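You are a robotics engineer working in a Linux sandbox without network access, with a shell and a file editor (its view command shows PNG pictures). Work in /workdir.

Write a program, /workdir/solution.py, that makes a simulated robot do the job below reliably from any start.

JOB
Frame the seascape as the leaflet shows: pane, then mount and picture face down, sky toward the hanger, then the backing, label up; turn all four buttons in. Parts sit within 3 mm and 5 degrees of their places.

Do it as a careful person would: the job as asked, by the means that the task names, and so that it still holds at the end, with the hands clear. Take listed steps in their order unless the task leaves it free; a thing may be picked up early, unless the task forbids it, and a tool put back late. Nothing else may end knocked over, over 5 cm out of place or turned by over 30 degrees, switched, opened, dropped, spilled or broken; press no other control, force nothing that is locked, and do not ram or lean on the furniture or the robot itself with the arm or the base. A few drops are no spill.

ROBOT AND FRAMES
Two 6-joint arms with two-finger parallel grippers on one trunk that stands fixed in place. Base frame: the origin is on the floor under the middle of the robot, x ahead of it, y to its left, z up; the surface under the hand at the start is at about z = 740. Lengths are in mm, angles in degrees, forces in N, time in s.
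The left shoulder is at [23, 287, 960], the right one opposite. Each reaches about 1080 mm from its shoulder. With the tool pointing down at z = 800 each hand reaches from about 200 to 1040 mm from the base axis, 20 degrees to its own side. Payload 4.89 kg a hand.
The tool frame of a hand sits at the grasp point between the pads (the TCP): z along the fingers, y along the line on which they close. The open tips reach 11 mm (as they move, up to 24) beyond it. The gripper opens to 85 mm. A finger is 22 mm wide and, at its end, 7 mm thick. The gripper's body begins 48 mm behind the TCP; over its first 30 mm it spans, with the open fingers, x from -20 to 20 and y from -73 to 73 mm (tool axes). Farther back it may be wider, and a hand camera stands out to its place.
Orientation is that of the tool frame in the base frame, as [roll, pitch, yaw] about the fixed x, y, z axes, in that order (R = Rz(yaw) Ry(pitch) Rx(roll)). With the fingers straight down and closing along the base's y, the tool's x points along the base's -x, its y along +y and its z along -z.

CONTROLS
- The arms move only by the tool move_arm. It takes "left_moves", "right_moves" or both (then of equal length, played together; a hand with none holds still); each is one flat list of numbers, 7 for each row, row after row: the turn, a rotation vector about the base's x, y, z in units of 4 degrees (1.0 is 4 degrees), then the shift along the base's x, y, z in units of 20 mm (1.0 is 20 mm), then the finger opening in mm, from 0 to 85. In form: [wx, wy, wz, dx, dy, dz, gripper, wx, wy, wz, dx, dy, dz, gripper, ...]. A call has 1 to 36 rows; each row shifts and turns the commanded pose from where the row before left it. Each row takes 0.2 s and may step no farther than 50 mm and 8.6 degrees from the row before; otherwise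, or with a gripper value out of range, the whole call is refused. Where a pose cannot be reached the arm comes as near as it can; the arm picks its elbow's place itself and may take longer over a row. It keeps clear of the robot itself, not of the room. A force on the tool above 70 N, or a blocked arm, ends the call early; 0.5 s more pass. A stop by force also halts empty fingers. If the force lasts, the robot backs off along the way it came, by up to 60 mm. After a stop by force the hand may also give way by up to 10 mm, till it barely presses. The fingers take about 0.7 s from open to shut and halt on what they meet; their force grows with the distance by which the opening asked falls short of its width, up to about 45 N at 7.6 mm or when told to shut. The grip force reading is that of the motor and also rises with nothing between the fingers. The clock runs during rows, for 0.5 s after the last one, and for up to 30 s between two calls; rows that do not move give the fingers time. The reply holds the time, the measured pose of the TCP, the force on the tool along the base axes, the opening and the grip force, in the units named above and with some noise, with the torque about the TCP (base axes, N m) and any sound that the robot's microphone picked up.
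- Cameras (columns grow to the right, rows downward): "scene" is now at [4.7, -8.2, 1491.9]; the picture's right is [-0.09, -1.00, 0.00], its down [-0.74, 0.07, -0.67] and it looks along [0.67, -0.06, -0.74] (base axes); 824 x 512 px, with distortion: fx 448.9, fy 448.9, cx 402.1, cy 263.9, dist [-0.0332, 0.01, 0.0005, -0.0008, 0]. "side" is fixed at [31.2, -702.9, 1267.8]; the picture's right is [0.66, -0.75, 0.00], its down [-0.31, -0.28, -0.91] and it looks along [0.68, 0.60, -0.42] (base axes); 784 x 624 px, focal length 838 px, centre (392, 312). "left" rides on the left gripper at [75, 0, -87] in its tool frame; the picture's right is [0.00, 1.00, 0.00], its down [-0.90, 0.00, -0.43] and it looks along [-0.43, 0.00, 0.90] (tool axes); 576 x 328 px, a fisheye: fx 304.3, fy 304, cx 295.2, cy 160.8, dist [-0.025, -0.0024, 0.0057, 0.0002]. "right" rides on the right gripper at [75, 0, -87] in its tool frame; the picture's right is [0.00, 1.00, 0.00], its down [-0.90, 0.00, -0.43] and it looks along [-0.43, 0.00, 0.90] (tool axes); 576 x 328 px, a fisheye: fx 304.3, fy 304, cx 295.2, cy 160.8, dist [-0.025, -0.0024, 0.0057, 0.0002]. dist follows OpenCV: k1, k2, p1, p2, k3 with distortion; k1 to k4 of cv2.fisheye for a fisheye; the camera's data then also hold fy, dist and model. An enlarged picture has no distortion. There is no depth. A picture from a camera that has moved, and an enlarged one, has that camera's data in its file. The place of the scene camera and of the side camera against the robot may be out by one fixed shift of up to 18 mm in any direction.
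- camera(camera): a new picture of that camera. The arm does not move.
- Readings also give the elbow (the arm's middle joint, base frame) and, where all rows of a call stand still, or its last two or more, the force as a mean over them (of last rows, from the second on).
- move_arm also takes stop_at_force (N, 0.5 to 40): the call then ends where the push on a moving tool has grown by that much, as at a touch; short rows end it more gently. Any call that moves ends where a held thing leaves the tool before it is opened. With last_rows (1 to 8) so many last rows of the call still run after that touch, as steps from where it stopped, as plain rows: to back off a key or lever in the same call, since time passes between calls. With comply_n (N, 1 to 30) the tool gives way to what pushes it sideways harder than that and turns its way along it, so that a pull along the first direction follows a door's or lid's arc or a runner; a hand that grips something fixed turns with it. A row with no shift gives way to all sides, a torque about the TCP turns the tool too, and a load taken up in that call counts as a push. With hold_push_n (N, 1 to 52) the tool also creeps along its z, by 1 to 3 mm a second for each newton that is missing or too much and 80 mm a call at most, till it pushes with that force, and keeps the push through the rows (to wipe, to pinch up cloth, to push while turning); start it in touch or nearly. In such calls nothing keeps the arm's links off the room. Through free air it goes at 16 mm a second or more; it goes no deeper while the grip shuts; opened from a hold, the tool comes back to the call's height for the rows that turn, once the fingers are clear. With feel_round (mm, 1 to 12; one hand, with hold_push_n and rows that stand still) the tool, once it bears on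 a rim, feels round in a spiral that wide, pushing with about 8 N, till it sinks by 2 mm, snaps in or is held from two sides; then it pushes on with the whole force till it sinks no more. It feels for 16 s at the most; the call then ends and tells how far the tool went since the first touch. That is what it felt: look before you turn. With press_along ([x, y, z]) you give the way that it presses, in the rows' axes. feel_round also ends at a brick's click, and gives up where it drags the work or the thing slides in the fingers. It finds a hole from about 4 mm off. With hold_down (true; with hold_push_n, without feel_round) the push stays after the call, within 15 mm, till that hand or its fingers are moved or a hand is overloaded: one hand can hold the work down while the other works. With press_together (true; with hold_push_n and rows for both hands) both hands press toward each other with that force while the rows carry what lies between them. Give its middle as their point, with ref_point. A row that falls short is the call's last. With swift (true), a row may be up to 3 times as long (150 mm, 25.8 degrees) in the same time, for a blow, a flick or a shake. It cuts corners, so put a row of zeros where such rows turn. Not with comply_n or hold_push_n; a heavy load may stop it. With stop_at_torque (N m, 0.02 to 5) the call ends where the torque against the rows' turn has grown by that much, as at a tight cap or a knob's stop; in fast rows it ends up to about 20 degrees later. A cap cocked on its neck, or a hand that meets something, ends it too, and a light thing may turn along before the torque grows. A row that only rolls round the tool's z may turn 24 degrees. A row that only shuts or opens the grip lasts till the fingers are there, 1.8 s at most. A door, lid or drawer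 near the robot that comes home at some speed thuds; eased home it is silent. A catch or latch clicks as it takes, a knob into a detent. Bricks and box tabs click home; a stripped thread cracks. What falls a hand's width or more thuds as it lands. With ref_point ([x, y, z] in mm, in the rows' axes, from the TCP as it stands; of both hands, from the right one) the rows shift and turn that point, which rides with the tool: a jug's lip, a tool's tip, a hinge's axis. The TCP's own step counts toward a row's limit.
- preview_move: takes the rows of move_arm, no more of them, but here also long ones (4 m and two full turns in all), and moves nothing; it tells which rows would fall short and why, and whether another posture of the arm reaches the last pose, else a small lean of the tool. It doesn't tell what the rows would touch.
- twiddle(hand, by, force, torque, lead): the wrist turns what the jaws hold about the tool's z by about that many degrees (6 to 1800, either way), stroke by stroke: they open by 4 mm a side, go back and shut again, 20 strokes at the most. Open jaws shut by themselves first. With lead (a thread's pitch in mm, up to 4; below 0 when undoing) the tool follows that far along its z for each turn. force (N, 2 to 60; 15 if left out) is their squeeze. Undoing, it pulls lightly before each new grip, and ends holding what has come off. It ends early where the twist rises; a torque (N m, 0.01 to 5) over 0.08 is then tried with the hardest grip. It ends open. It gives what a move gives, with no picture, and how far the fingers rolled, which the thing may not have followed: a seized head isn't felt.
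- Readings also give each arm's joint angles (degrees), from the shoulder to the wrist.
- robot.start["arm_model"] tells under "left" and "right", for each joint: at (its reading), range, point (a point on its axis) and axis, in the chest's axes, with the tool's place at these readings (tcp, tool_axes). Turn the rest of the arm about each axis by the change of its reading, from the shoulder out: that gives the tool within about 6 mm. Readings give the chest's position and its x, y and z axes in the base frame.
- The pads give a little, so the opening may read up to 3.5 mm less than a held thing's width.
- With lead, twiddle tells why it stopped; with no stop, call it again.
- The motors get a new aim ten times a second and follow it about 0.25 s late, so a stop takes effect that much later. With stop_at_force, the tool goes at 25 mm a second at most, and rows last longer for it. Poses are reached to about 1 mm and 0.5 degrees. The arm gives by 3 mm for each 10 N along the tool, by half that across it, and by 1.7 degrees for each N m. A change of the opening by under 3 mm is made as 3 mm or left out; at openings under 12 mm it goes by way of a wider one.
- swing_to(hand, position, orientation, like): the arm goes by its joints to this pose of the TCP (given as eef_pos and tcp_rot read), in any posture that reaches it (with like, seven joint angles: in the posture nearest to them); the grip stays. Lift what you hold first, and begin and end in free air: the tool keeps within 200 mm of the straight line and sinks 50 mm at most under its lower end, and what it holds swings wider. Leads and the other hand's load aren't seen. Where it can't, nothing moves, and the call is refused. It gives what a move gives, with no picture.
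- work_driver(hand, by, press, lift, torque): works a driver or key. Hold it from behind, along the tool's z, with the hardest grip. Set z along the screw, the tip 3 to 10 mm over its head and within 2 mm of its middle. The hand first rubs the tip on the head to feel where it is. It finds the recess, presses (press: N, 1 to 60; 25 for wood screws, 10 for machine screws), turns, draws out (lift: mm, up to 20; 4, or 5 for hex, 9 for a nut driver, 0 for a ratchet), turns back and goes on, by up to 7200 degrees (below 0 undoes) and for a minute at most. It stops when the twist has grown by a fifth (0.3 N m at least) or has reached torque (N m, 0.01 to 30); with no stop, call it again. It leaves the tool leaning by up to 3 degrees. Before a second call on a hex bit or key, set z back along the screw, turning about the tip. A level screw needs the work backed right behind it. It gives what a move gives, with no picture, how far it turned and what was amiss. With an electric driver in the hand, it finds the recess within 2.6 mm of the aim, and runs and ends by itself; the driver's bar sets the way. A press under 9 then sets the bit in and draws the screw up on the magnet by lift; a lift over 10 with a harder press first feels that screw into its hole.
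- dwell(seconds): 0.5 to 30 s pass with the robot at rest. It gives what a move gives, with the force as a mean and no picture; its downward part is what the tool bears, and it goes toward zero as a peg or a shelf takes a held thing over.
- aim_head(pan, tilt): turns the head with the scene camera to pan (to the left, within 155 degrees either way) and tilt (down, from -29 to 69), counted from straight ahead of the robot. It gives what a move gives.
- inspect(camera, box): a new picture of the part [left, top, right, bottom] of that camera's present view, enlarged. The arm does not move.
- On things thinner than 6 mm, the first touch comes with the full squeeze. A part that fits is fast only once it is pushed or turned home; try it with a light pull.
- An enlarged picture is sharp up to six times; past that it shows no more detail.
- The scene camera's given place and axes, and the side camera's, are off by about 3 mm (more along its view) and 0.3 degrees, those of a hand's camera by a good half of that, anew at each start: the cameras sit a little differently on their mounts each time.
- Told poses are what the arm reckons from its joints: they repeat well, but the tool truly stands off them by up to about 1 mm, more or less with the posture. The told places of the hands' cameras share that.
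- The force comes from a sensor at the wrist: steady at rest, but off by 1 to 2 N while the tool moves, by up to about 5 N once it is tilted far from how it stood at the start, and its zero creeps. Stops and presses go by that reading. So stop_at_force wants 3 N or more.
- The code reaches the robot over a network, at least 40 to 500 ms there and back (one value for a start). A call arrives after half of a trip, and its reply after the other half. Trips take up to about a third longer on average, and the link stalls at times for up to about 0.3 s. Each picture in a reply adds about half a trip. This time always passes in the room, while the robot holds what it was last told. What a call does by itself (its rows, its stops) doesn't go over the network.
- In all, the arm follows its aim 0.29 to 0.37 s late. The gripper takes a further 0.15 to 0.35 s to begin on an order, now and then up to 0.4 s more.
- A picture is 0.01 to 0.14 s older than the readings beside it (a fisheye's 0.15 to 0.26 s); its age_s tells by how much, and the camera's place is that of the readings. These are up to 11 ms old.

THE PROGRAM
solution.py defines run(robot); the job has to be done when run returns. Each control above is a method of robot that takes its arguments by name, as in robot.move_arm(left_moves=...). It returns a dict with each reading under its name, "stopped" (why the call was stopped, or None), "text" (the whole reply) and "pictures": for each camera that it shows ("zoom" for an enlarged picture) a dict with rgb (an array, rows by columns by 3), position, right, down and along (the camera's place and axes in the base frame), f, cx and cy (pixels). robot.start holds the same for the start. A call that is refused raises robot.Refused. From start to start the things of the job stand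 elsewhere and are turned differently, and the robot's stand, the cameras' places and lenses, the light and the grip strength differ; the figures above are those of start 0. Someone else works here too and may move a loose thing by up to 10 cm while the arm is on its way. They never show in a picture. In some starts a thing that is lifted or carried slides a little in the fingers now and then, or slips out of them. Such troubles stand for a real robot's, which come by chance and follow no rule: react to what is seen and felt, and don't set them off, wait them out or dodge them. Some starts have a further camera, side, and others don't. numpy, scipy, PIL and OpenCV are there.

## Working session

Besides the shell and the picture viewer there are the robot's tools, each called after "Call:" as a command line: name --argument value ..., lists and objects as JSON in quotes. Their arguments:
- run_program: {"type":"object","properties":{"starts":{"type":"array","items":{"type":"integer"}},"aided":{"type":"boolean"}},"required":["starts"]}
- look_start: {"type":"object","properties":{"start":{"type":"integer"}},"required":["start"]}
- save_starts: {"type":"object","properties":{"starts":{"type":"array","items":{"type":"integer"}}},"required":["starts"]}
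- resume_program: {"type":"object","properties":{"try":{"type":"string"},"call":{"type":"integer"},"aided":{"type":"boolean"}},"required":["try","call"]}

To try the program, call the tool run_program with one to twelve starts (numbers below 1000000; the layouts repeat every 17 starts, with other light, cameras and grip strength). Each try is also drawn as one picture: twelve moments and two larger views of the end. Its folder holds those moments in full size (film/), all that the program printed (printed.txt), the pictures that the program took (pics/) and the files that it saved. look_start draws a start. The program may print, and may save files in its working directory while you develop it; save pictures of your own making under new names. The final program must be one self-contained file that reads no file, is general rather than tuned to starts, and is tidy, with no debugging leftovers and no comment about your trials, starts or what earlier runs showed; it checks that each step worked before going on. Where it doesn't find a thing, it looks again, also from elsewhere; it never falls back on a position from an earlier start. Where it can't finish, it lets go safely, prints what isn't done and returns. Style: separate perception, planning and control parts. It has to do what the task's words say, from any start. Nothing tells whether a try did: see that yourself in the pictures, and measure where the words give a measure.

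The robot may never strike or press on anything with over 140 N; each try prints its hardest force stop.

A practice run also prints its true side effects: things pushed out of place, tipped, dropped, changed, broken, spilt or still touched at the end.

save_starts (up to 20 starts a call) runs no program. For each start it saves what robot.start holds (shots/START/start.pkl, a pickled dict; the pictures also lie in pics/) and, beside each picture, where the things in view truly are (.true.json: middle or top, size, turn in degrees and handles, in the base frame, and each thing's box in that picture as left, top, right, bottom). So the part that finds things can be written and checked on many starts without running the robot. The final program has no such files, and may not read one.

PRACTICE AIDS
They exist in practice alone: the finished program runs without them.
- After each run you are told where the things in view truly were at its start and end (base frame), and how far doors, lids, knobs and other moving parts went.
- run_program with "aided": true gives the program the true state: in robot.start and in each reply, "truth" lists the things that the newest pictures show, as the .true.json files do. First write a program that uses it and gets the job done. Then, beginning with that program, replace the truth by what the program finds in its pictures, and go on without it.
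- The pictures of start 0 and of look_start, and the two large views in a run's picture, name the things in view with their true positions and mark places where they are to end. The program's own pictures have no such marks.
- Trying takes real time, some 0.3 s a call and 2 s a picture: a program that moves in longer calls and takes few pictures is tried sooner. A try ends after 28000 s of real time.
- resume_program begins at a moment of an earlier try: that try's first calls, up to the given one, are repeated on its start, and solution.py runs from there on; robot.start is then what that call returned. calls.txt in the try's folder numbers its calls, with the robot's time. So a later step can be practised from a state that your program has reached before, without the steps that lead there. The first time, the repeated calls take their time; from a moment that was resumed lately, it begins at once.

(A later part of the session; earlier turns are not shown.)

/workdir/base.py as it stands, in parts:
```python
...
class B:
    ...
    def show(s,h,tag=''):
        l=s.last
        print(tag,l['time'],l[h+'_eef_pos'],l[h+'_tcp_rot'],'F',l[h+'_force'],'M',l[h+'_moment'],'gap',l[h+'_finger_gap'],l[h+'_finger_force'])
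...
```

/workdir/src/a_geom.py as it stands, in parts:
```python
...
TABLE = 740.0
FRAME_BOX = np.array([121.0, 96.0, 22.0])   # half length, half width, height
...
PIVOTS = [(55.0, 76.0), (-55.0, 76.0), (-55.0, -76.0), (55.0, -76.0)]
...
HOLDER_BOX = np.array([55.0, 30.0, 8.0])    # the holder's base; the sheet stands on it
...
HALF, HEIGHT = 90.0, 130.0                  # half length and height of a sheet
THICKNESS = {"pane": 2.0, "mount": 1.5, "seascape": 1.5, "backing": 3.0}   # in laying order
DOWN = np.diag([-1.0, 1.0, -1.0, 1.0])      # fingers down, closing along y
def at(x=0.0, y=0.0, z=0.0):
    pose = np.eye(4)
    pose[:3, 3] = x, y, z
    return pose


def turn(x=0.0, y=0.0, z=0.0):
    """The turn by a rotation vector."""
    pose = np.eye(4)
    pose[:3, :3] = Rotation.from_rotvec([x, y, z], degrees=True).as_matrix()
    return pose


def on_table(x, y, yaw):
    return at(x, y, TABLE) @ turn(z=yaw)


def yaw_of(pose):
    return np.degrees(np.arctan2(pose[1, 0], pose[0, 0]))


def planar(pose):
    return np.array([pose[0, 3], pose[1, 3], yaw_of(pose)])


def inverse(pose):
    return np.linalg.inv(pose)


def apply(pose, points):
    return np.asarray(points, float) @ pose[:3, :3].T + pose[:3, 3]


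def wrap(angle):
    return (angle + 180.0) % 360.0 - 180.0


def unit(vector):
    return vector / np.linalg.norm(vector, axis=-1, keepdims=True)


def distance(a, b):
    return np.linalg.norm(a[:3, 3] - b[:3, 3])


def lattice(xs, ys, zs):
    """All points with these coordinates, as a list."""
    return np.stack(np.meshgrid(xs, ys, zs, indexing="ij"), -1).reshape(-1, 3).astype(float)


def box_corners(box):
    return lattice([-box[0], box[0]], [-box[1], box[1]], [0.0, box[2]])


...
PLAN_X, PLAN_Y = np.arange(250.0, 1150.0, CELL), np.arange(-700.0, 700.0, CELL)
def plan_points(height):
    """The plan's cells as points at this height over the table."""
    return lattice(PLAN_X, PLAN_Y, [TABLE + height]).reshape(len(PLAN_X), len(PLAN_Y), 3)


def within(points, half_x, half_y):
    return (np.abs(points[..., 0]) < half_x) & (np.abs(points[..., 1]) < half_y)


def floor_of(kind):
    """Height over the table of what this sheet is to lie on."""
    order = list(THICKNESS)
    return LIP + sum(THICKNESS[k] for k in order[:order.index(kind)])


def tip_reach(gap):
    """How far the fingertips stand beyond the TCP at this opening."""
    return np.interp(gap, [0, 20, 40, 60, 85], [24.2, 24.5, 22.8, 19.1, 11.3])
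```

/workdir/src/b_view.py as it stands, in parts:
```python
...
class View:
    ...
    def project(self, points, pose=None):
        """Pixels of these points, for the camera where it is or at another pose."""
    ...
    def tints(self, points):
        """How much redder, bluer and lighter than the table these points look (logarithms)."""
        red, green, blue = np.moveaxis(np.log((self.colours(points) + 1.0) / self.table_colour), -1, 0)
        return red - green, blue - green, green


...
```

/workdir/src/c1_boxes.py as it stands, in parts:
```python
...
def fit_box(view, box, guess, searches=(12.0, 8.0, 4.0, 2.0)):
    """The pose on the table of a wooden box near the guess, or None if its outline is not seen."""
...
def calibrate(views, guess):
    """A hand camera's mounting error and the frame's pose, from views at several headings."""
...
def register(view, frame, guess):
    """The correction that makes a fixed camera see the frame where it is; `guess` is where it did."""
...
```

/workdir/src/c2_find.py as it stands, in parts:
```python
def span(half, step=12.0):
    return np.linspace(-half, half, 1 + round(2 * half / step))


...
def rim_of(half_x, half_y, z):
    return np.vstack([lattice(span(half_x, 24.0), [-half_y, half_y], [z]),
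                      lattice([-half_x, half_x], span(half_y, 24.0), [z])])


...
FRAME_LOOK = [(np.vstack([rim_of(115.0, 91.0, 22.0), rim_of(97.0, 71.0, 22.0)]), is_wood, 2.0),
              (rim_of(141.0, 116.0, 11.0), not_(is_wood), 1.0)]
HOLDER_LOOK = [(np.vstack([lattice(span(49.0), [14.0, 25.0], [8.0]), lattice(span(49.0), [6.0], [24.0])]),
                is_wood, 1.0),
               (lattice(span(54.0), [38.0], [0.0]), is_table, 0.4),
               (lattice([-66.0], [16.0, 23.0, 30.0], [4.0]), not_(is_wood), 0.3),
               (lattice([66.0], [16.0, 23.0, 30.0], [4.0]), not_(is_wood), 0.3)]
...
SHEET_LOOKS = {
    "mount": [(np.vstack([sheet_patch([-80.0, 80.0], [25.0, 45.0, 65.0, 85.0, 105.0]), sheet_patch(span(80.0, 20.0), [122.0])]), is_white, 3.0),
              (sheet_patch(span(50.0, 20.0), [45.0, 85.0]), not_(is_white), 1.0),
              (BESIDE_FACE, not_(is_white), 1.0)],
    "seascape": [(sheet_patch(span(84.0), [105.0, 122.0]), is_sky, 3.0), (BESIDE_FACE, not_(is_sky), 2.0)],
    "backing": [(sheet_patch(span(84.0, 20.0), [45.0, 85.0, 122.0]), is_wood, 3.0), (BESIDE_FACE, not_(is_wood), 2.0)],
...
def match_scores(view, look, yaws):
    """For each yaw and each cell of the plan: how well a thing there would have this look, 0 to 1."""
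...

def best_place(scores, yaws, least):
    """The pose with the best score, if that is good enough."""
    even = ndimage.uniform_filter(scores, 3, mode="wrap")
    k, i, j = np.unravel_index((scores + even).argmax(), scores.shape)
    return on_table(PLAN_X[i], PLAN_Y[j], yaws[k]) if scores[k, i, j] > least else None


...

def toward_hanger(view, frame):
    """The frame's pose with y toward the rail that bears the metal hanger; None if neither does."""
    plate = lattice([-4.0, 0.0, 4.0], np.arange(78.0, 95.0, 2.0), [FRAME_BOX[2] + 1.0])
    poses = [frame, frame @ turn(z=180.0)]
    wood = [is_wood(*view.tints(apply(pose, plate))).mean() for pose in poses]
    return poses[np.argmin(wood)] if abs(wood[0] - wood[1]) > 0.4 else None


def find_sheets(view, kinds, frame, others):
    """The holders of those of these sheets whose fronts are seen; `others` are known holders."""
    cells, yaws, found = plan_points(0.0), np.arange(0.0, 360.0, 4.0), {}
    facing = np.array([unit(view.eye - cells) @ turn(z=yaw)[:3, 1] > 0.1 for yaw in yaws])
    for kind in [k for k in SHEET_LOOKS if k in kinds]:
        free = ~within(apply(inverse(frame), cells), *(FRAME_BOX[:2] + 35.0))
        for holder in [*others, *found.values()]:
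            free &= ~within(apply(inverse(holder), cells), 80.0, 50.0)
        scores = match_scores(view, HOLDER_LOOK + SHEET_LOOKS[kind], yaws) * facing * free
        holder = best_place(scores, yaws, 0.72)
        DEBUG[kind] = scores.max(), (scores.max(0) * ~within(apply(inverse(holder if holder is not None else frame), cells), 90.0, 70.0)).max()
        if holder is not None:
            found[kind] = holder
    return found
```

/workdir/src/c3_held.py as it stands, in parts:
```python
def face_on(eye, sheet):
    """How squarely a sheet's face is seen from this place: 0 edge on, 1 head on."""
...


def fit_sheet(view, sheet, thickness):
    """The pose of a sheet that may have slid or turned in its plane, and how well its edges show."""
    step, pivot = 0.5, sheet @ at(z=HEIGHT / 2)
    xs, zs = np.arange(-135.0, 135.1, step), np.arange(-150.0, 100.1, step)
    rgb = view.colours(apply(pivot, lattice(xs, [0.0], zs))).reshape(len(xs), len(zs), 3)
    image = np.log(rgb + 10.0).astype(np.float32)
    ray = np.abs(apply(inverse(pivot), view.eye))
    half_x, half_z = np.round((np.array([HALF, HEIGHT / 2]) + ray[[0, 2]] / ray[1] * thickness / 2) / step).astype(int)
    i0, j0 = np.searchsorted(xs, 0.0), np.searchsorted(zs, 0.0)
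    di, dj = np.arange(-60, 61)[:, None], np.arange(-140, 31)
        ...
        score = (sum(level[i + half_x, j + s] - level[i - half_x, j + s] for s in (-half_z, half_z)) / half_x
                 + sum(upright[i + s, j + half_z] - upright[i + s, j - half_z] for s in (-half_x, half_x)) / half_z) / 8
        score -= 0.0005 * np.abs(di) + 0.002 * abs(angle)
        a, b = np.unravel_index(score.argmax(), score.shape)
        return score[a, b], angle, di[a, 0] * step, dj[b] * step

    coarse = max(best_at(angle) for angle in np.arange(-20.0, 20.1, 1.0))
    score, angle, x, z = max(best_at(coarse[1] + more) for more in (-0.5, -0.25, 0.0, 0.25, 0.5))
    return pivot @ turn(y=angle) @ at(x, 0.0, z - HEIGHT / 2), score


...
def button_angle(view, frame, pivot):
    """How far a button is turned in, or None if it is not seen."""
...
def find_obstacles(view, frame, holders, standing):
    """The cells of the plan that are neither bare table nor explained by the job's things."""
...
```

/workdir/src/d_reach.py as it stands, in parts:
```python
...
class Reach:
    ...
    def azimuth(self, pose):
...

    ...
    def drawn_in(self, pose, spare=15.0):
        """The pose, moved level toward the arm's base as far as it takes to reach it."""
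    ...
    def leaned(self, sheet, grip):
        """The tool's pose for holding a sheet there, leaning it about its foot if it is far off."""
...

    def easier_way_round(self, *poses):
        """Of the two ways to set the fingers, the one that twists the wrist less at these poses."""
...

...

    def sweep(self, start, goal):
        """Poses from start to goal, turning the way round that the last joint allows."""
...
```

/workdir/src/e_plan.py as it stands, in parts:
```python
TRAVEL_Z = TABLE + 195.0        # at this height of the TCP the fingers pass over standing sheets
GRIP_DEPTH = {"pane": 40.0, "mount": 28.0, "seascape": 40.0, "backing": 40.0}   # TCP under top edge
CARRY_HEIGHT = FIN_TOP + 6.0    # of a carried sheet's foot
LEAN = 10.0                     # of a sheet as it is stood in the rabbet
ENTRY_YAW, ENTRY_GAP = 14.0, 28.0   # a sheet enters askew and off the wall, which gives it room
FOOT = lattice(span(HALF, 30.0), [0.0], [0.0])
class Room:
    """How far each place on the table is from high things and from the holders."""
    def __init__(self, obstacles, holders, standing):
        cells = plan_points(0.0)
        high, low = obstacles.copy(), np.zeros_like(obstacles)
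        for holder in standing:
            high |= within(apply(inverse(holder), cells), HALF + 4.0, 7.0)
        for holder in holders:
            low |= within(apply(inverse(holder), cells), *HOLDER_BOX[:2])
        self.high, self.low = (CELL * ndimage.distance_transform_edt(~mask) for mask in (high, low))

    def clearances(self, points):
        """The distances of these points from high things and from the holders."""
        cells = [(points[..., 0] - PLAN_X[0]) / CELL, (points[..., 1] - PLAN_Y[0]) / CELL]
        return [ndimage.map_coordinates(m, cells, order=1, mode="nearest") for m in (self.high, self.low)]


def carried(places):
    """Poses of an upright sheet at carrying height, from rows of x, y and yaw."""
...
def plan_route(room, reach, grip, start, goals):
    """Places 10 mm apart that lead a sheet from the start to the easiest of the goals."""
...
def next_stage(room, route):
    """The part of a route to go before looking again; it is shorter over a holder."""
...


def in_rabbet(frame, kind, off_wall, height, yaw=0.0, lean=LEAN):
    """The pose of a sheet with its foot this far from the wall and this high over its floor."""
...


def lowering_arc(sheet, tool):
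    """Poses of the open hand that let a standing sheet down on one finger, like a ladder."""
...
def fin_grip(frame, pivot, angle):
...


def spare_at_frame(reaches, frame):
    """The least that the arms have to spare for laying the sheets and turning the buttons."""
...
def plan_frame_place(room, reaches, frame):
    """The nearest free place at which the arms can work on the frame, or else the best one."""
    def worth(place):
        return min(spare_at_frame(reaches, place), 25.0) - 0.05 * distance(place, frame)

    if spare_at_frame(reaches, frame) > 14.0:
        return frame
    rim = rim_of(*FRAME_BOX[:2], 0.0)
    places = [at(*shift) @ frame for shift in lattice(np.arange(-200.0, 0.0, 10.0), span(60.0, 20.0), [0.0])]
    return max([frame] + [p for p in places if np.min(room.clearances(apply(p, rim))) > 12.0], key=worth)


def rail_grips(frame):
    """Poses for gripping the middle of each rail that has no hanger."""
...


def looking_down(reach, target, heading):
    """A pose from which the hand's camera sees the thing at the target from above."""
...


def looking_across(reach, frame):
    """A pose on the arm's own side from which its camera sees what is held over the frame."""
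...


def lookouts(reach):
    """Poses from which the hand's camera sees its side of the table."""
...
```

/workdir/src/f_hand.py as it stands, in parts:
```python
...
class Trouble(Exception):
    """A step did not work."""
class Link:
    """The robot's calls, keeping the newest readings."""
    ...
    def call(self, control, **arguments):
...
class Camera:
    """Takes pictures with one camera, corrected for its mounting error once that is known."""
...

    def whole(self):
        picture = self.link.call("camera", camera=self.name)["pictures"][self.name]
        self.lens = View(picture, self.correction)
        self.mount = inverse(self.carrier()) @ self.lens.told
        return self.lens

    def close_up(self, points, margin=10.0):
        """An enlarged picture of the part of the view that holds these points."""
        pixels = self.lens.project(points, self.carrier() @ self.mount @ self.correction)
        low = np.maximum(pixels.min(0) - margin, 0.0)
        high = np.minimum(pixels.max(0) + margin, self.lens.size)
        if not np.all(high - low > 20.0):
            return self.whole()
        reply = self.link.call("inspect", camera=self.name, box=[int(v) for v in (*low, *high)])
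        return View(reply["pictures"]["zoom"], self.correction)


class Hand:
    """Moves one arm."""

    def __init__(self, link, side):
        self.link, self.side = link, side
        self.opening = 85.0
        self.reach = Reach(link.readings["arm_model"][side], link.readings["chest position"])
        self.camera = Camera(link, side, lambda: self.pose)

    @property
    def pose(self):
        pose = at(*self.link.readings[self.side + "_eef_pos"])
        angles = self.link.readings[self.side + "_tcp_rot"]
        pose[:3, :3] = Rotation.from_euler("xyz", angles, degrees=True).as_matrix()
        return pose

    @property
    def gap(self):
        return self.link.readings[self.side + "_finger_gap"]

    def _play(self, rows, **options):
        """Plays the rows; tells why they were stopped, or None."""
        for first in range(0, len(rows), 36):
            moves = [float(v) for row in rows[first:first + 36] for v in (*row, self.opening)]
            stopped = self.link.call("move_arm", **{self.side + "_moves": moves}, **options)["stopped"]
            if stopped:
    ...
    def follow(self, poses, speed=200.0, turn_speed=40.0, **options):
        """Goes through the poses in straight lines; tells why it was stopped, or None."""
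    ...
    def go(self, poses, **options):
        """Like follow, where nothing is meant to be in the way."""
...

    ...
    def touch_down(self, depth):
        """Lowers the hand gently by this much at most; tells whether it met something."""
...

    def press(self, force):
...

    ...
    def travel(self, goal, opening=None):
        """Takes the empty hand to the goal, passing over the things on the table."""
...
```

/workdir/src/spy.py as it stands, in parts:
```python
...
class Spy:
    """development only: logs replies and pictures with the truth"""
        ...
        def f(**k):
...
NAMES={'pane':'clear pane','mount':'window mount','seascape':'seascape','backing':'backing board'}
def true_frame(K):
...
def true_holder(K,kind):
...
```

View /workdir/tmp/a.png

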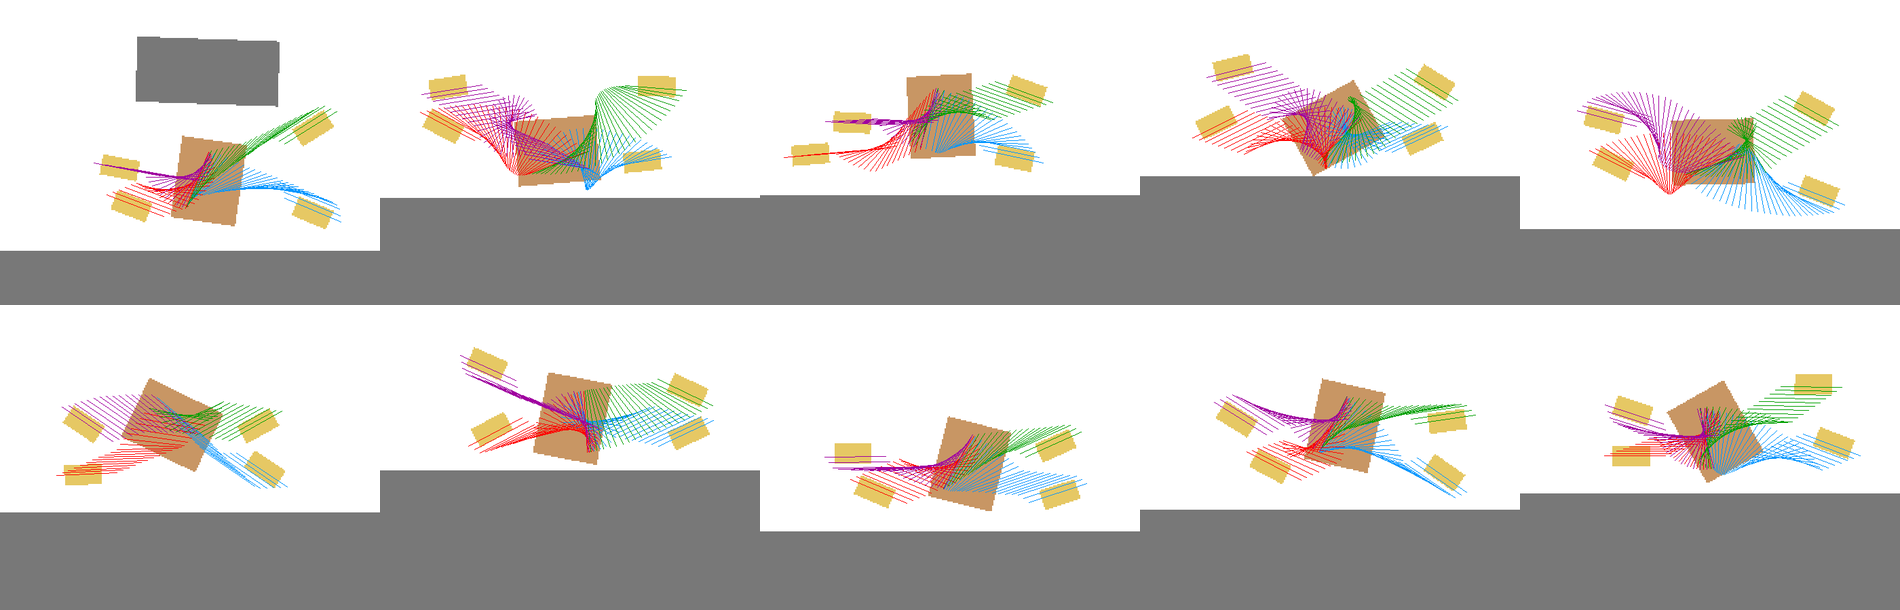

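```bash
cd /workdir; python3 - <<'E'
s=open('src/c2_find.py').read()
a=s.index('def best_place'); b=s.index('def toward_hanger')
s=s[:a]+'''def best_place(scores, yaws):
    """The pose with the best score, in the middle of its equals, and that score."""
    even = ndimage.uniform_filter(scores, 3, mode="wrap")
    k, i, j = np.unravel_index((scores + even).argmax(), scores.shape)
    return on_table(PLAN_X[i], PLAN_Y[j], yaws[k]), scores[k, i, j]


def find_frame(view):
    """The frame's pose, searched for over the whole table, or None."""
    yaws = np.arange(0.0, 180.0, 3.0)
    guess, score = best_place(match_scores(view, FRAME_LOOK, yaws), yaws)
    frame = fit_box(view, FRAME_BOX, guess, (16.0, 10.0, 6.0, 3.0)) if score > 0.6 else None
    return None if frame is None else toward_hanger(view, frame)


'''+s[b:]
a=s.index('def find_sheets')
s=s[:a]+'''def find_sheets(view, kinds, frame, empty):
    """For those of these sheets whose fronts are seen: the holder's pose and how sure that is."""
    cells, yaws, found = plan_points(0.0), np.arange(0.0, 360.0, 4.0), {}
    facing = np.array([unit(view.eye - cells) @ turn(z=yaw)[:3, 1] > 0.1 for yaw in yaws])
    free = ~within(apply(inverse(frame), cells), *(FRAME_BOX[:2] + 35.0))
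    for kind in [k for k in SHEET_LOOKS if k in kinds]:
        scores = match_scores(view, HOLDER_LOOK + SHEET_LOOKS[kind], yaws) * facing * free
        if kind == "pane":   # it shows so little that an empty holder would pass for it
            for holder in [*empty, *(pose for pose, _ in found.values())]:
                scores *= ~within(apply(inverse(holder), cells), 80.0, 50.0)
        holder, score = best_place(scores, yaws)
        if score > 0.72:
            found[kind] = holder, score
    return found


'''
open('src/c2_find.py','w').write(s)
s=open('src/e_plan.py').read()
s=s.replace("return min(spare_at_frame(reaches, place), 25.0) - 0.05 * distance(place, frame)","return min(spare_at_frame(reaches, place), 21.0) - 0.1 * distance(place, frame)")
s=s.replace("np.arange(-200.0, 0.0, 10.0), span(60.0, 20.0)","np.arange(-200.0, 0.0, 5.0), span(60.0, 10.0)")
open('src/e_plan.py','w').write(s)
E
cat > src/g_held.py <<'E'
class HeldSheet:
    """A sheet in a hand. Its grip is the tool's pose in the sheet's axes, kept true by looking."""

    def __init__(self, hand, cameras, kind, grip):
        self.hand, self.cameras, self.kind = hand, cameras, kind
        self.grip = self.meant = grip

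    @property
    def pose(self):
        return self.hand.pose @ inverse(self.grip)

    @property
    def sag(self):
        return self.grip[2, 3] - self.meant[2, 3]

    def foot_heights(self):
        return apply(self.pose, FOOT)[:, 2] - TABLE

    def move(self, poses, speed=50.0):
        tools = [self.hand.reach.leaned(pose, self.grip) for pose in poses]
        self.hand.follow(tools, speed=speed, turn_speed=30.0)

    def look(self):
        """Finds how the sheet sits in the fingers; tells whether a camera saw it."""
        if self.hand.gap < 0.5:
            raise Trouble(f"the {self.kind} slipped out of the fingers")
        unmoved = self.hand.pose @ inverse(self.meant)
        for camera in sorted(self.cameras, key=lambda c: -face_on(c.eye, unmoved)):
            if face_on(camera.eye, unmoved) < 0.3:
                break
            view = camera.close_up(apply(unmoved, lattice([-105.0, 105.0], [0.0], [-60.0, HEIGHT + 5.0])), 2.0)
            slide, score = fit_sheet(view, unmoved, THICKNESS[self.kind])
            TRACE('look', camera.name, face_on(camera.eye, unmoved), slide, score, self)
            if score > 0.5:
                x, z, angle = np.where(np.abs(slide) > [2.0, 1.5, 0.9], slide, 0.0)
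                self.grip = inverse(slid(x, z, angle)) @ self.meant
                return True
        return False

    def can_stand(self, room, frame):
        """Whether the foot rests on something low, or has bare table under it."""
        foot = apply(self.pose, FOOT)
        over_frame = within(apply(inverse(frame), foot), *(FRAME_BOX[:2] + 10.0)).any()
        resting = self.foot_heights().max() < HOLDER_BOX[2] + 5.0
        return resting or (not over_frame and np.min(room.clearances(foot)) > 8.0)

    def regrip(self):
        """Stands the sheet on what is under it and takes it at full depth again."""
        if not self.hand.touch_down(self.foot_heights().min() + 6.0):
            return
        standing = on_table(*planar(self.pose)) @ at(z=max(self.foot_heights().min(), 0.0) + 2.0)
        self.hand.grip(THICKNESS[self.kind] + 10.0)
        self.grip = self.meant
        self.move([standing], speed=30.0)
        self.hand.grip(0.0)

    def secure(self, place, room, frame):
        """Looks at the sheet after a move, and brings it back up to its place if it has slid."""
        for regrips_left in (2, 1, 0, 0, 0):
            self.look()
            if regrips_left and self.sag > 10.0 and self.can_stand(room, frame):
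                self.regrip()
            elif self.foot_heights().min() > CARRY_HEIGHT - 4.5:
                return
            self.move([place], speed=30.0)

    def carry(self, route, room, frame):
        """Follows the route in short stages, so that a sheet that has slid is not dragged far."""
        while len(route):
            stage = next_stage(room, route)
            self.move(stage)
            self.secure(stage[-1], room, frame)
            route = route[len(stage):]

    def stand_in(self, frame):
        """Lowers the sheet askew into the rabbet and squares it up against the wall, if it enters."""
        kind, floor = self.kind, floor_of(self.kind)
        yaw = ENTRY_YAW * np.sign(wrap(yaw_of(self.pose) - yaw_of(frame)))
        self.move([in_rabbet(frame, kind, ENTRY_GAP, CARRY_HEIGHT - floor, yaw)], speed=30.0)
        touched = self.hand.touch_down(CARRY_HEIGHT - floor + 4.0)
        TRACE('touch', touched, self.foot_heights() - floor, self)
        if not touched or np.abs(self.foot_heights() - floor).max() > 1.5:
            self.look()
        if not touched or np.abs(self.foot_heights() - floor).max() > 2.6:
            self.move([carried(planar(self.pose))], speed=30.0)
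            return False
        self.grip = at(z=self.foot_heights().mean() - floor) @ self.grip
        self.move([in_rabbet(frame, kind, 8.0 + share * (ENTRY_GAP - 8.0), 0.7, share * yaw)
                   for share in np.linspace(1.0, 0.0, 9)], speed=15.0)
        self.move([in_rabbet(frame, kind, -1.5, 0.5)], speed=10.0)
        return True

    def let_down(self):
        """Lets the leaning sheet sink on one finger till it lies flat."""
        hand, sheet = self.hand, self.pose
        tool = sheet @ at(z=HEIGHT - 10.0 - self.meant[2, 3]) @ self.meant
        hand.grip(16.0)
        hand.follow([tool], speed=25.0)
        hand.grip(85.0)
        hand.follow(lowering_arc(sheet, tool))
        hand.shift(*(10.0 * turn(z=yaw_of(sheet))[:3, 1]), speed=5.0)
        hand.shift(z=70.0, speed=100.0)

    def set_down(self):
        """Lays the sheet down gently where it is."""
        if self.hand.gap > 0.5:
            self.move([carried(planar(self.pose)) @ turn(x=-LEAN)], speed=30.0)
            self.hand.touch_down(CARRY_HEIGHT + 5.0)
            self.let_down()


E
cat > src/h_job.py <<'E'
# ======================================================================================
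# The job
# ======================================================================================

def persist(step, *arguments):
    """Does a step, beginning it anew twice at most if it does not work."""
    for tries_left in (2, 1, 0):
        try:
            return step(*arguments)
        except Trouble as trouble:
            if not tries_left:
                raise
            print(f"Trying again: {trouble}")


class Job:
    def __init__(self, robot):
        self.link = Link(robot)
        self.hands = [Hand(self.link, side) for side in ("left", "right")]
        self.scene = Camera(self.link, "scene")
        self.frame = None
        self.holders = {}
        self.waiting = list(THICKNESS)      # the sheets that are not yet in the frame
        self.buttons_in = False

    def run(self):
        persist(self.calibrate_cameras)
        for kind in list(self.waiting):
            hand = persist(self.lay, kind)
            self.check_seat(hand, kind)
            self.waiting.remove(kind)
        persist(self.turn_buttons)

    def undone(self):
        return [f"the {kind} is not laid in" for kind in self.waiting] + (
            [] if self.buttons_in else ["the buttons are not all turned in"])

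    def park(self):
        for hand in self.hands:
            hand.park()

    def other(self, hand):
        return self.hands[1 - self.hands.index(hand)]

    # ---- looking ----

    def views(self):
        """Pictures of the table: the head's first, and the hands' as long as more are wanted."""
        self.park()
        yield self.scene.whole()
        for hand in self.hands:
            for pose in lookouts(hand.reach):
                hand.travel(pose, 85.0)
                yield hand.camera.whole()
            hand.park()

    def search_frame(self):
        for view in self.views():
            self.frame = find_frame(view)
            if self.frame is not None:
                return view
        raise Trouble("the frame is nowhere to be seen")

    def survey(self, kind):
        """Finds the frame, this sheet and what else stands about; returns the room to move in."""
        overview = self.search_frame()
        empty = [self.holders[k] for k in self.holders if k not in self.waiting]
        for view in itertools.chain([overview], self.views()):
            found = find_sheets(view, self.waiting, self.frame, empty)
            TRACE('survey', found)
            if kind in found and found[kind][1] > 0.86:
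                self.holders.update({k: pose for k, (pose, _) in found.items()})
                standing = [k for k in self.holders if k in self.waiting]
                obstacles = find_obstacles(overview, self.frame, self.holders.values(),
                                           [self.holders[k] for k in standing])
                return Room(obstacles, self.holders.values(), [self.holders[k] for k in standing if k != kind])
        raise Trouble(f"the {kind} is not seen standing in a holder")

    def frame_in(self, camera, margin=25.0):
        """A close picture of the frame and its pose in it, None if it is not where it was."""
        view = camera.close_up(apply(self.frame, box_corners(FRAME_BOX + [margin, margin, 0.0])), 0.0)
        return view, fit_box(view, FRAME_BOX, self.frame)

    def look_at_frame(self, hand, heading=None):
        """Measures the frame from above with this hand's camera, and returns the picture."""
        for _ in range(3):
            heading = yaw_of(hand.pose @ DOWN) if heading is None else heading
            hand.travel(looking_down(hand.reach, self.frame, heading), 85.0)
            view, frame = self.frame_in(hand.camera)
            TRACE('frame', hand.side, frame)
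            if frame is not None:
                self.frame = frame
                return view
            self.search_frame()
        raise Trouble("the frame could not be measured")

    def calibrate_cameras(self):
        """Finds each camera's mounting error from its views of the frame."""
        self.search_frame()
        x, y, z = self.frame[:3, 3] - self.scene.eye
        self.link.call("aim_head", pan=float(np.degrees(np.arctan2(y, x))),
                       tilt=float(np.degrees(np.arctan2(-z, np.hypot(x, y)))))
        self.search_frame()
        corners, frames = apply(self.frame, box_corners(FRAME_BOX + [25.0, 25.0, 0.0])), []
        for hand in self.hands:
            views, ahead = [], hand.reach.azimuth(self.frame @ DOWN)
            for heading in ahead + np.sign(hand.reach.base[1]) * np.array([-90.0, 0.0, 90.0]):
                hand.travel(looking_down(hand.reach, self.frame, heading), 85.0)
                views.append(hand.camera.close_up(corners, 0.0))
            hand.park()
            guess = find_frame(views[1])
            result = None if guess is None else calibrate(views, guess)
            if result is None:
                raise Trouble(f"the {hand.side} camera's views of the frame do not agree")
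            hand.camera.correction = result[0]
            frames.append(result[1])
            TRACE('frame', hand.side, result[1])
        view, seen = self.frame_in(self.scene, 10.0)
        if seen is None or distance(*frames) > 6.0 or distance(seen, self.frame) > 4.0:
            raise Trouble("the frame moved while the cameras were being calibrated")
        self.frame = frames[0] @ on_table(*planar(inverse(frames[0]) @ frames[1]) / 2) @ at(z=-TABLE)
        correction = register(view, self.frame, seen)
        if correction is None:
            raise Trouble("the head's camera does not show the frame clearly")
        self.scene.correction = correction

    # ---- laying the sheets ----

    def draw_frame_near(self, room, place):
        """Slides the empty frame to this place by one of its rails."""
        def worth(choice):
            hand, rail = choice
            grip = rail_grips(self.frame)[rail]
            return min(hand.reach.spare(grip), room.clearances(grip[None, :3, 3])[0][0] - 60.0)

        hand, rail = max(itertools.product(self.hands, range(3)), key=worth)
        shift = (place - self.frame)[:2, 3]
        self.look_at_frame(hand)
        grip = rail_grips(self.frame)[rail]
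        grip = grip @ hand.reach.easier_way_round(grip)
        hand.travel(at(z=40.0) @ grip, 56.0)
        if hand.shift(z=-40.0, stop_at_force=5.0):
            raise Trouble("the fingers did not get astride the frame's rail")
        hand.grip(20.0)
        hand.shift(*shift, speed=40.0)
        hand.grip(56.0)

    def take(self, hand, kind):
        """Measures the holder from above and grips its sheet in the middle of the top edge."""
        grip = at(z=HEIGHT - GRIP_DEPTH[kind]) @ DOWN
        flip = hand.reach.easier_way_round(self.holders[kind] @ grip, self.frame @ grip)
        above = self.holders[kind] @ at(z=TRAVEL_Z - TABLE) @ DOWN @ flip @ at(15.0)
        hand.travel(hand.reach.drawn_in(above), 85.0)
        view = hand.camera.close_up(apply(self.holders[kind], box_corners(HOLDER_BOX)), 30.0)
        holder = fit_box(view, HOLDER_BOX, self.holders[kind], (14.0, 10.0, 5.0, 2.0))
        TRACE('holder', kind, holder)
        if holder is None:
            raise Trouble(f"the {kind}'s holder is not where it was seen")
        self.holders[kind] = holder
        held = HeldSheet(hand, [self.scene, self.other(hand).camera], kind, grip @ flip)
        tool = held.hand.reach.leaned(holder @ at(z=HOLDER_BOX[2]), held.grip)
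        hand.opening = 36.0
        hand.go([tool @ at(z=-GRIP_DEPTH[kind] - 32.0)])
        if hand.follow([tool], speed=25.0, stop_at_force=5.0):
            raise Trouble(f"the fingers did not get astride the {kind}")
        hand.grip(0.0)
        if not 0.5 < hand.gap < THICKNESS[kind] + 2.5:
            hand.grip(36.0)
            raise Trouble(f"the fingers did not close on the {kind}")
        return held

    def follow_frame(self, held):
        """Measures the frame again while a sheet is held over it."""
        for camera in (held.hand.camera, *held.cameras):
            _, frame = self.frame_in(camera)
            TRACE('frame', camera.name, frame)
            if frame is not None:
                return frame
        for camera in held.cameras:
            frame = find_frame(camera.whole())
            if frame is not None:
                return frame
        raise Trouble("the frame was lost from sight")

    def bring_to_frame(self, held, room):
        """Carries the sheet to the frame and stands it in the rabbet."""
        place = carried(planar(held.pose))
        held.move([place], speed=30.0)
        held.secure(place, room, self.frame)
        for _ in range(6):
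            goals = [in_rabbet(self.frame, held.kind, ENTRY_GAP, 0.0, yaw, 0.0) for yaw in (-ENTRY_YAW, ENTRY_YAW)]
            held.carry(plan_route(room, held.hand.reach, held.grip, held.pose, goals), room, self.frame)
            before, self.frame = self.frame, self.follow_frame(held)
            if np.abs(apply(self.frame, FOOT) - apply(before, FOOT)).max() < 8.0 and held.stand_in(self.frame):
                return
        raise Trouble(f"the {held.kind} does not enter the rabbet")

    def lay(self, kind):
        """Takes a sheet from its holder and lays it in the frame; returns the hand that did it."""
        reaches = [hand.reach for hand in self.hands]
        room = self.survey(kind)
        if len(self.waiting) == len(THICKNESS):
            crowded = room.with_standing(self.holders[kind])
            place = plan_frame_place(crowded, reaches, self.frame)
            if distance(place, self.frame) > 0.0:
                self.draw_frame_near(crowded, place)
                room = self.survey(kind)
        hand = max(self.hands, key=lambda h: h.reach.spare(self.holders[kind] @ at(z=HEIGHT) @ DOWN))
        watcher = self.other(hand)
        watcher.travel(looking_across(watcher.reach, self.frame), 85.0)
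        held = self.take(hand, kind)
        try:
            self.bring_to_frame(held, room)
        except Trouble:
            held.set_down()
            raise
        held.let_down()
        watcher.park()
        return hand

    def feel_height(self, hand, spot, top):
        """How far above the expected height the shut fingers meet something at this spot."""
        start = self.frame @ at(*spot, FRAME_BOX[2] + 7.0 + tip_reach(0.0)) @ DOWN
        start = start @ hand.reach.easier_way_round(start)
        above = at(z=20.0) @ start
        hand.opening = 0.0
        hand.go(hand.reach.sweep(hand.pose, above) + [start], speed=120.0)
        hand.touch_down(FRAME_BOX[2] + 7.0 - top + 5.0)
        height = hand.pose[2, 3] - tip_reach(0.0) - TABLE - top
        hand.go([above], speed=80.0)
        return height

    def check_seat(self, hand, kind):
        """Checks by sight and by touch that the sheet lies flat on the bottom of the rabbet."""
        view = self.look_at_frame(hand)
        top = floor_of(kind) + THICKNESS[kind]
        TRACE('laid', kind, view, self.frame)
        corners = max(([(x, 51.0), (-x, -51.0)] for x in (-74.0, 74.0)),
                      key=lambda pair: min(hand.reach.spare(self.frame @ at(*s, 70.0) @ DOWN) for s in pair))
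        heights = [self.feel_height(hand, spot, top) for spot in corners]
        TRACE('seat', kind, heights)
        if np.abs(heights).max() > 2.5:
            raise Trouble(f"the {kind} does not lie flat in the rabbet")

    # ---- the buttons ----

    def turn_button(self, hand, pivot, angle):
        """Turns one button to its stop by its fin, pressing on it so that the frame stays put."""
        start, end = (fin_grip(self.frame, pivot, a) for a in (angle, 90.0))
        start = start @ hand.reach.easier_way_round(start, end)
        hand.travel(at(z=25.0) @ start, 20.0)
        if hand.shift(z=-25.0, speed=25.0, stop_at_force=5.0):
            return
        hand.grip(0.0)
        if hand.gap > 1.5:
            hand.press(15.0)
            axis, pressed = self.frame @ at(*pivot), hand.pose
            turns = np.sign(pivot[0] * pivot[1]) * np.linspace(0.0, 91.0 - angle, 24)[1:]
            hand.follow([axis @ turn(z=t) @ inverse(axis) @ pressed for t in turns], hold_push_n=15.0)
            hand.shift(z=start[2, 3] - hand.pose[2, 3])
        hand.grip(16.0)

    def turn_buttons(self):
        """Turns buttons in until a picture shows all four turned."""
        def spare(hand, pivot):
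            return hand.reach.spare([fin_grip(self.frame, pivot, a) for a in (0.0, 45.0, 90.0)]).min()

        hand = max(self.hands, key=lambda h: min(spare(h, pivot) for pivot in PIVOTS))
        self.other(hand).park()
        for swing in itertools.islice(itertools.cycle((0.0, 0.0, 0.0, 0.0, 0.0, 50.0, -50.0)), 14):
            view = self.look_at_frame(hand, hand.reach.azimuth(self.frame @ DOWN) + swing)
            angles = {pivot: button_angle(view, self.frame, pivot) for pivot in PIVOTS}
            TRACE('buttons', angles)
            still_out = [p for p, angle in angles.items() if angle is not None and angle < 80.0]
            if still_out:
                pivot = max(still_out, key=lambda p: spare(hand, p))
                if spare(hand, pivot) < min(14.0, spare(self.other(hand), pivot)):
                    hand.park()
                    hand = self.other(hand)
                else:
                    self.turn_button(hand, pivot, angles[pivot] if angles[pivot] > 10.0 else 0.0)
            elif None not in angles.values():
                self.buttons_in = True
                return
        raise Trouble("a button does not turn in")


def run(robot):
    job = Job(robot)
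    try:
        job.run()
    except Trouble as trouble:
        print(f"Stopped: {trouble}.")
    for hand in job.hands:
        try:
            hand.park()
        except Trouble as trouble:
            print(f"Not parked: {trouble}.")
    undone = job.undone()
    print("Not done: " + "; ".join(undone) + "." if undone else "The seascape is framed.")
E
python3 - <<'E'
s=open('/workdir/src/c3_held.py').read()
s=s.replace('''def fit_sheet(view, sheet, thickness):
    """The pose of a sheet that may have slid or turned in its plane, and how well its edges show."""''','''def slid(x, z, angle):
    """The move of a sheet in its own plane: a shift of its middle and a turn about that."""
    return at(x, 0.0, z + HEIGHT / 2) @ turn(y=angle) @ at(z=-HEIGHT / 2)


def fit_sheet(view, sheet, thickness):
    """How a sheet has slid from this pose (x, z, angle), and how well its edges show there."""''')
s=s.replace("    return pivot @ turn(y=angle) @ at(x, 0.0, z - HEIGHT / 2), score","    x, _, z = apply(turn(y=angle), [x, 0.0, z])\n    return np.array([x, z, angle]), score")
open('/workdir/src/c3_held.py','w').write(s)
s=open('/workdir/src/f_hand.py').read()
s=s.replace('''    def whole(self):''','''    @property
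    def pose(self):
        return self.carrier() @ self.mount @ self.correction

    @property
    def eye(self):
        return self.pose[:3, 3]

    def whole(self):''').replace("self.lens.project(points, self.carrier() @ self.mount @ self.correction)","self.lens.project(points, self.pose)")
open('/workdir/src/f_hand.py','w').write(s)
s=open('/workdir/src/e_plan.py').read()
s=s.replace('''        cells = plan_points(0.0)
        high, low''','''        self.parts = obstacles, list(holders), list(standing)
        cells = plan_points(0.0)
        high, low''').replace('''    def clearances(self''','''    def with_standing(self, holder):
        obstacles, holders, standing = self.parts
        return Room(obstacles, holders, standing + [holder])

    def clearances(self''')
open('/workdir/src/e_plan.py','w').write(s)
E
cat > src/trace.py <<'E'
_real_run=run
def _f(v,n=1): return '['+' '.join(f'%.{n}f'%x for x in np.ravel(v))+']'
def TRACE(what,*a):
    S=_SPY[0]; K=S.known; t=f'#{S.n-1} {what}'; S.tag=what
    try:
        if what=='look':
            cam,face,slide,score,h=a; u=h.hand.pose@inverse(h.meant); tr=apply(inverse(u),K[NAMES[h.kind]]['centre'])-[0,0,65] if K else np.zeros(3)
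            o=f'{t} {h.kind} {cam} face {face:.2f} {_f(slide)} sc {score:.2f} true {_f(tr)} gap {h.hand.gap}'
        elif what=='touch': o=f'{t} {a[2].kind} {a[0]} {_f(a[1][[0,-1]])}'
        elif what=='survey': o=t+' '+' '.join(f'{k} {s:.2f}'+(_f(planar(inverse(true_holder(K,k))@p),0) if K else '') for k,(p,s) in a[0].items())
        elif what=='frame': o=f'{t} {a[0]} '+('None' if a[1] is None else _f(planar(inverse(true_frame(K))@a[1]) if K else planar(a[1])))
        elif what=='holder': o=f'{t} {a[0]} '+('None' if a[1] is None else _f(planar(inverse(true_holder(K,a[0]))@a[1]) if K else planar(a[1])))
        elif what=='laid':
            k,v,F=a; z=floor_of(k)+THICKNESS[k]; m=lambda p:_f([np.nanmedian(x) for x in v.tints(apply(F,p))],2)
            o=f'{t} {k} border {m(rim_of(78,54,z))} mid {m(lattice(span(20,5),span(12,4),[z]))} ring {m(rim_of(56,34,z))}'
            if K: x=K[NAMES[k]]; o+=f" true {_f(apply(inverse(true_frame(K)),x['centre']))} tilt {x['tilt']}"
        elif what=='seat': o=f'{t} {a[0]} {_f(a[1])}'
        elif what=='buttons': o=f'{t} '+str([None if v is None else round(v) for v in a[0].values()])+str([K[n]['now'] for n in K if 'button' in n])
        else: o=f'{t} {a}'
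    except Exception as e: o=f'{t} trace error {e!r}'
    with open('trace.txt','a') as f: f.write(o+'\n')
_SPY=[]
def run(robot):
    _SPY[:]=[Spy(robot)]
    _real_run(_SPY[0])
E
cat > build.sh <<'E'
#!/bin/bash
# usage: build.sh dev|final
cd /workdir/src
P="a_geom.py b_view.py c1_boxes.py c2_find.py c3_held.py d_reach.py e_plan.py f_hand.py g_held.py h_job.py"
if [ "$1" = dev ]; then cat $P spy.py trace.py > ../solution.py; else cat $P | grep -v '^ *TRACE(' > ../solution.py; fi
cd ..; python3 -c "import ast;ast.parse(open('solution.py').read())" && wc -l solution.py
E
chmod +x build.sh; ./build.sh dev; python3 -m pyflakes solution.py 2>&1 | head
```

```text
1320 solution.py
python3.13: No module named pyflakes
```

Call:
run_program --starts '[0]' --aided true

```text
start 0: the program ran to its end; ended at 568 s after 255 calls; force stops 0; side effects: none; picture: runs/011_start0/film.png
truly, at the start (base frame, mm): picture frame middle [612.0, -68.0, 753.0], turned -8.0 degrees; clear pane middle [521.0, -364.0, 813.0], turned -113.0 degrees; window mount middle [541.0, 170.0, 813.0], turned -111.0 degrees; seascape middle [771.0, -364.0, 813.0], turned -58.0 degrees; backing board middle [653.0, 205.0, 813.0], turned -101.0 degrees; far left turn button middle [582.0, 24.0, 766.0], turned to 0.0 degrees (shut 0.0, open 90.0); far right turn button middle [666.0, 12.0, 766.0], turned to 0.0 degrees (shut 0.0, open 90.0); slotted holder middle [653.0, 205.0, 753.0], turned -101.0 degrees; slotted holder middle [539.0, 171.0, 753.0], turned -111.0 degrees; slotted holder middle [519.0, -364.0, 753.0], turned -113.0 degrees; slotted holder middle [769.0, -365.0, 753.0], turned -58.0 degrees; near right turn button middle [645.0, -138.0, 766.0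], turned to 0.0 degrees (shut 0.0, open 90.0); near left turn button middle [560.0, -126.0, 766.0], turned to 0.0 degrees (shut 0.0, open 90.0); leaflet middle [937.0, -54.0, 873.0], turned -92.0 degrees
truly, at the end (base frame, mm): picture frame middle [612.0, -63.0, 753.0], turned -7.0 degrees; clear pane middle [614.0, -54.0, 754.0], turned -7.0 degrees; window mount middle [614.0, -53.0, 755.0], turned -7.0 degrees; seascape middle [613.0, -53.0, 757.0], turned -7.0 degrees; backing board middle [613.0, -53.0, 760.0], turned -8.0 degrees; slotted holder middle [519.0, -364.0, 753.0], turned -113.0 degrees
truly, parts that move: far left turn button turns from 0 (shut) to 90 (open) degrees: 0 at the start, 0 to 89.8 on the way, 89.8 at the end; far right turn button turns from 0 (shut) to 90 (open) degrees: 0 at the start, 0 to 0 on the way, 0 at the end; near right turn button turns from 0 (shut) to 90 (open) degrees: 0 at the start, 0 to 90 on the way, 90 at the end; near left turn button turns from 0 (shut) to 90 (open) degrees: 0 at the start, 0 to 90 on the way, 90 at the end
Trying again: the right hand did not arrive: out of reach
Trying again: the right hand did not arrive: out of reach
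Stopped: the right hand did not arrive: out of reach.
Not done: the buttons are not all turned in.
```

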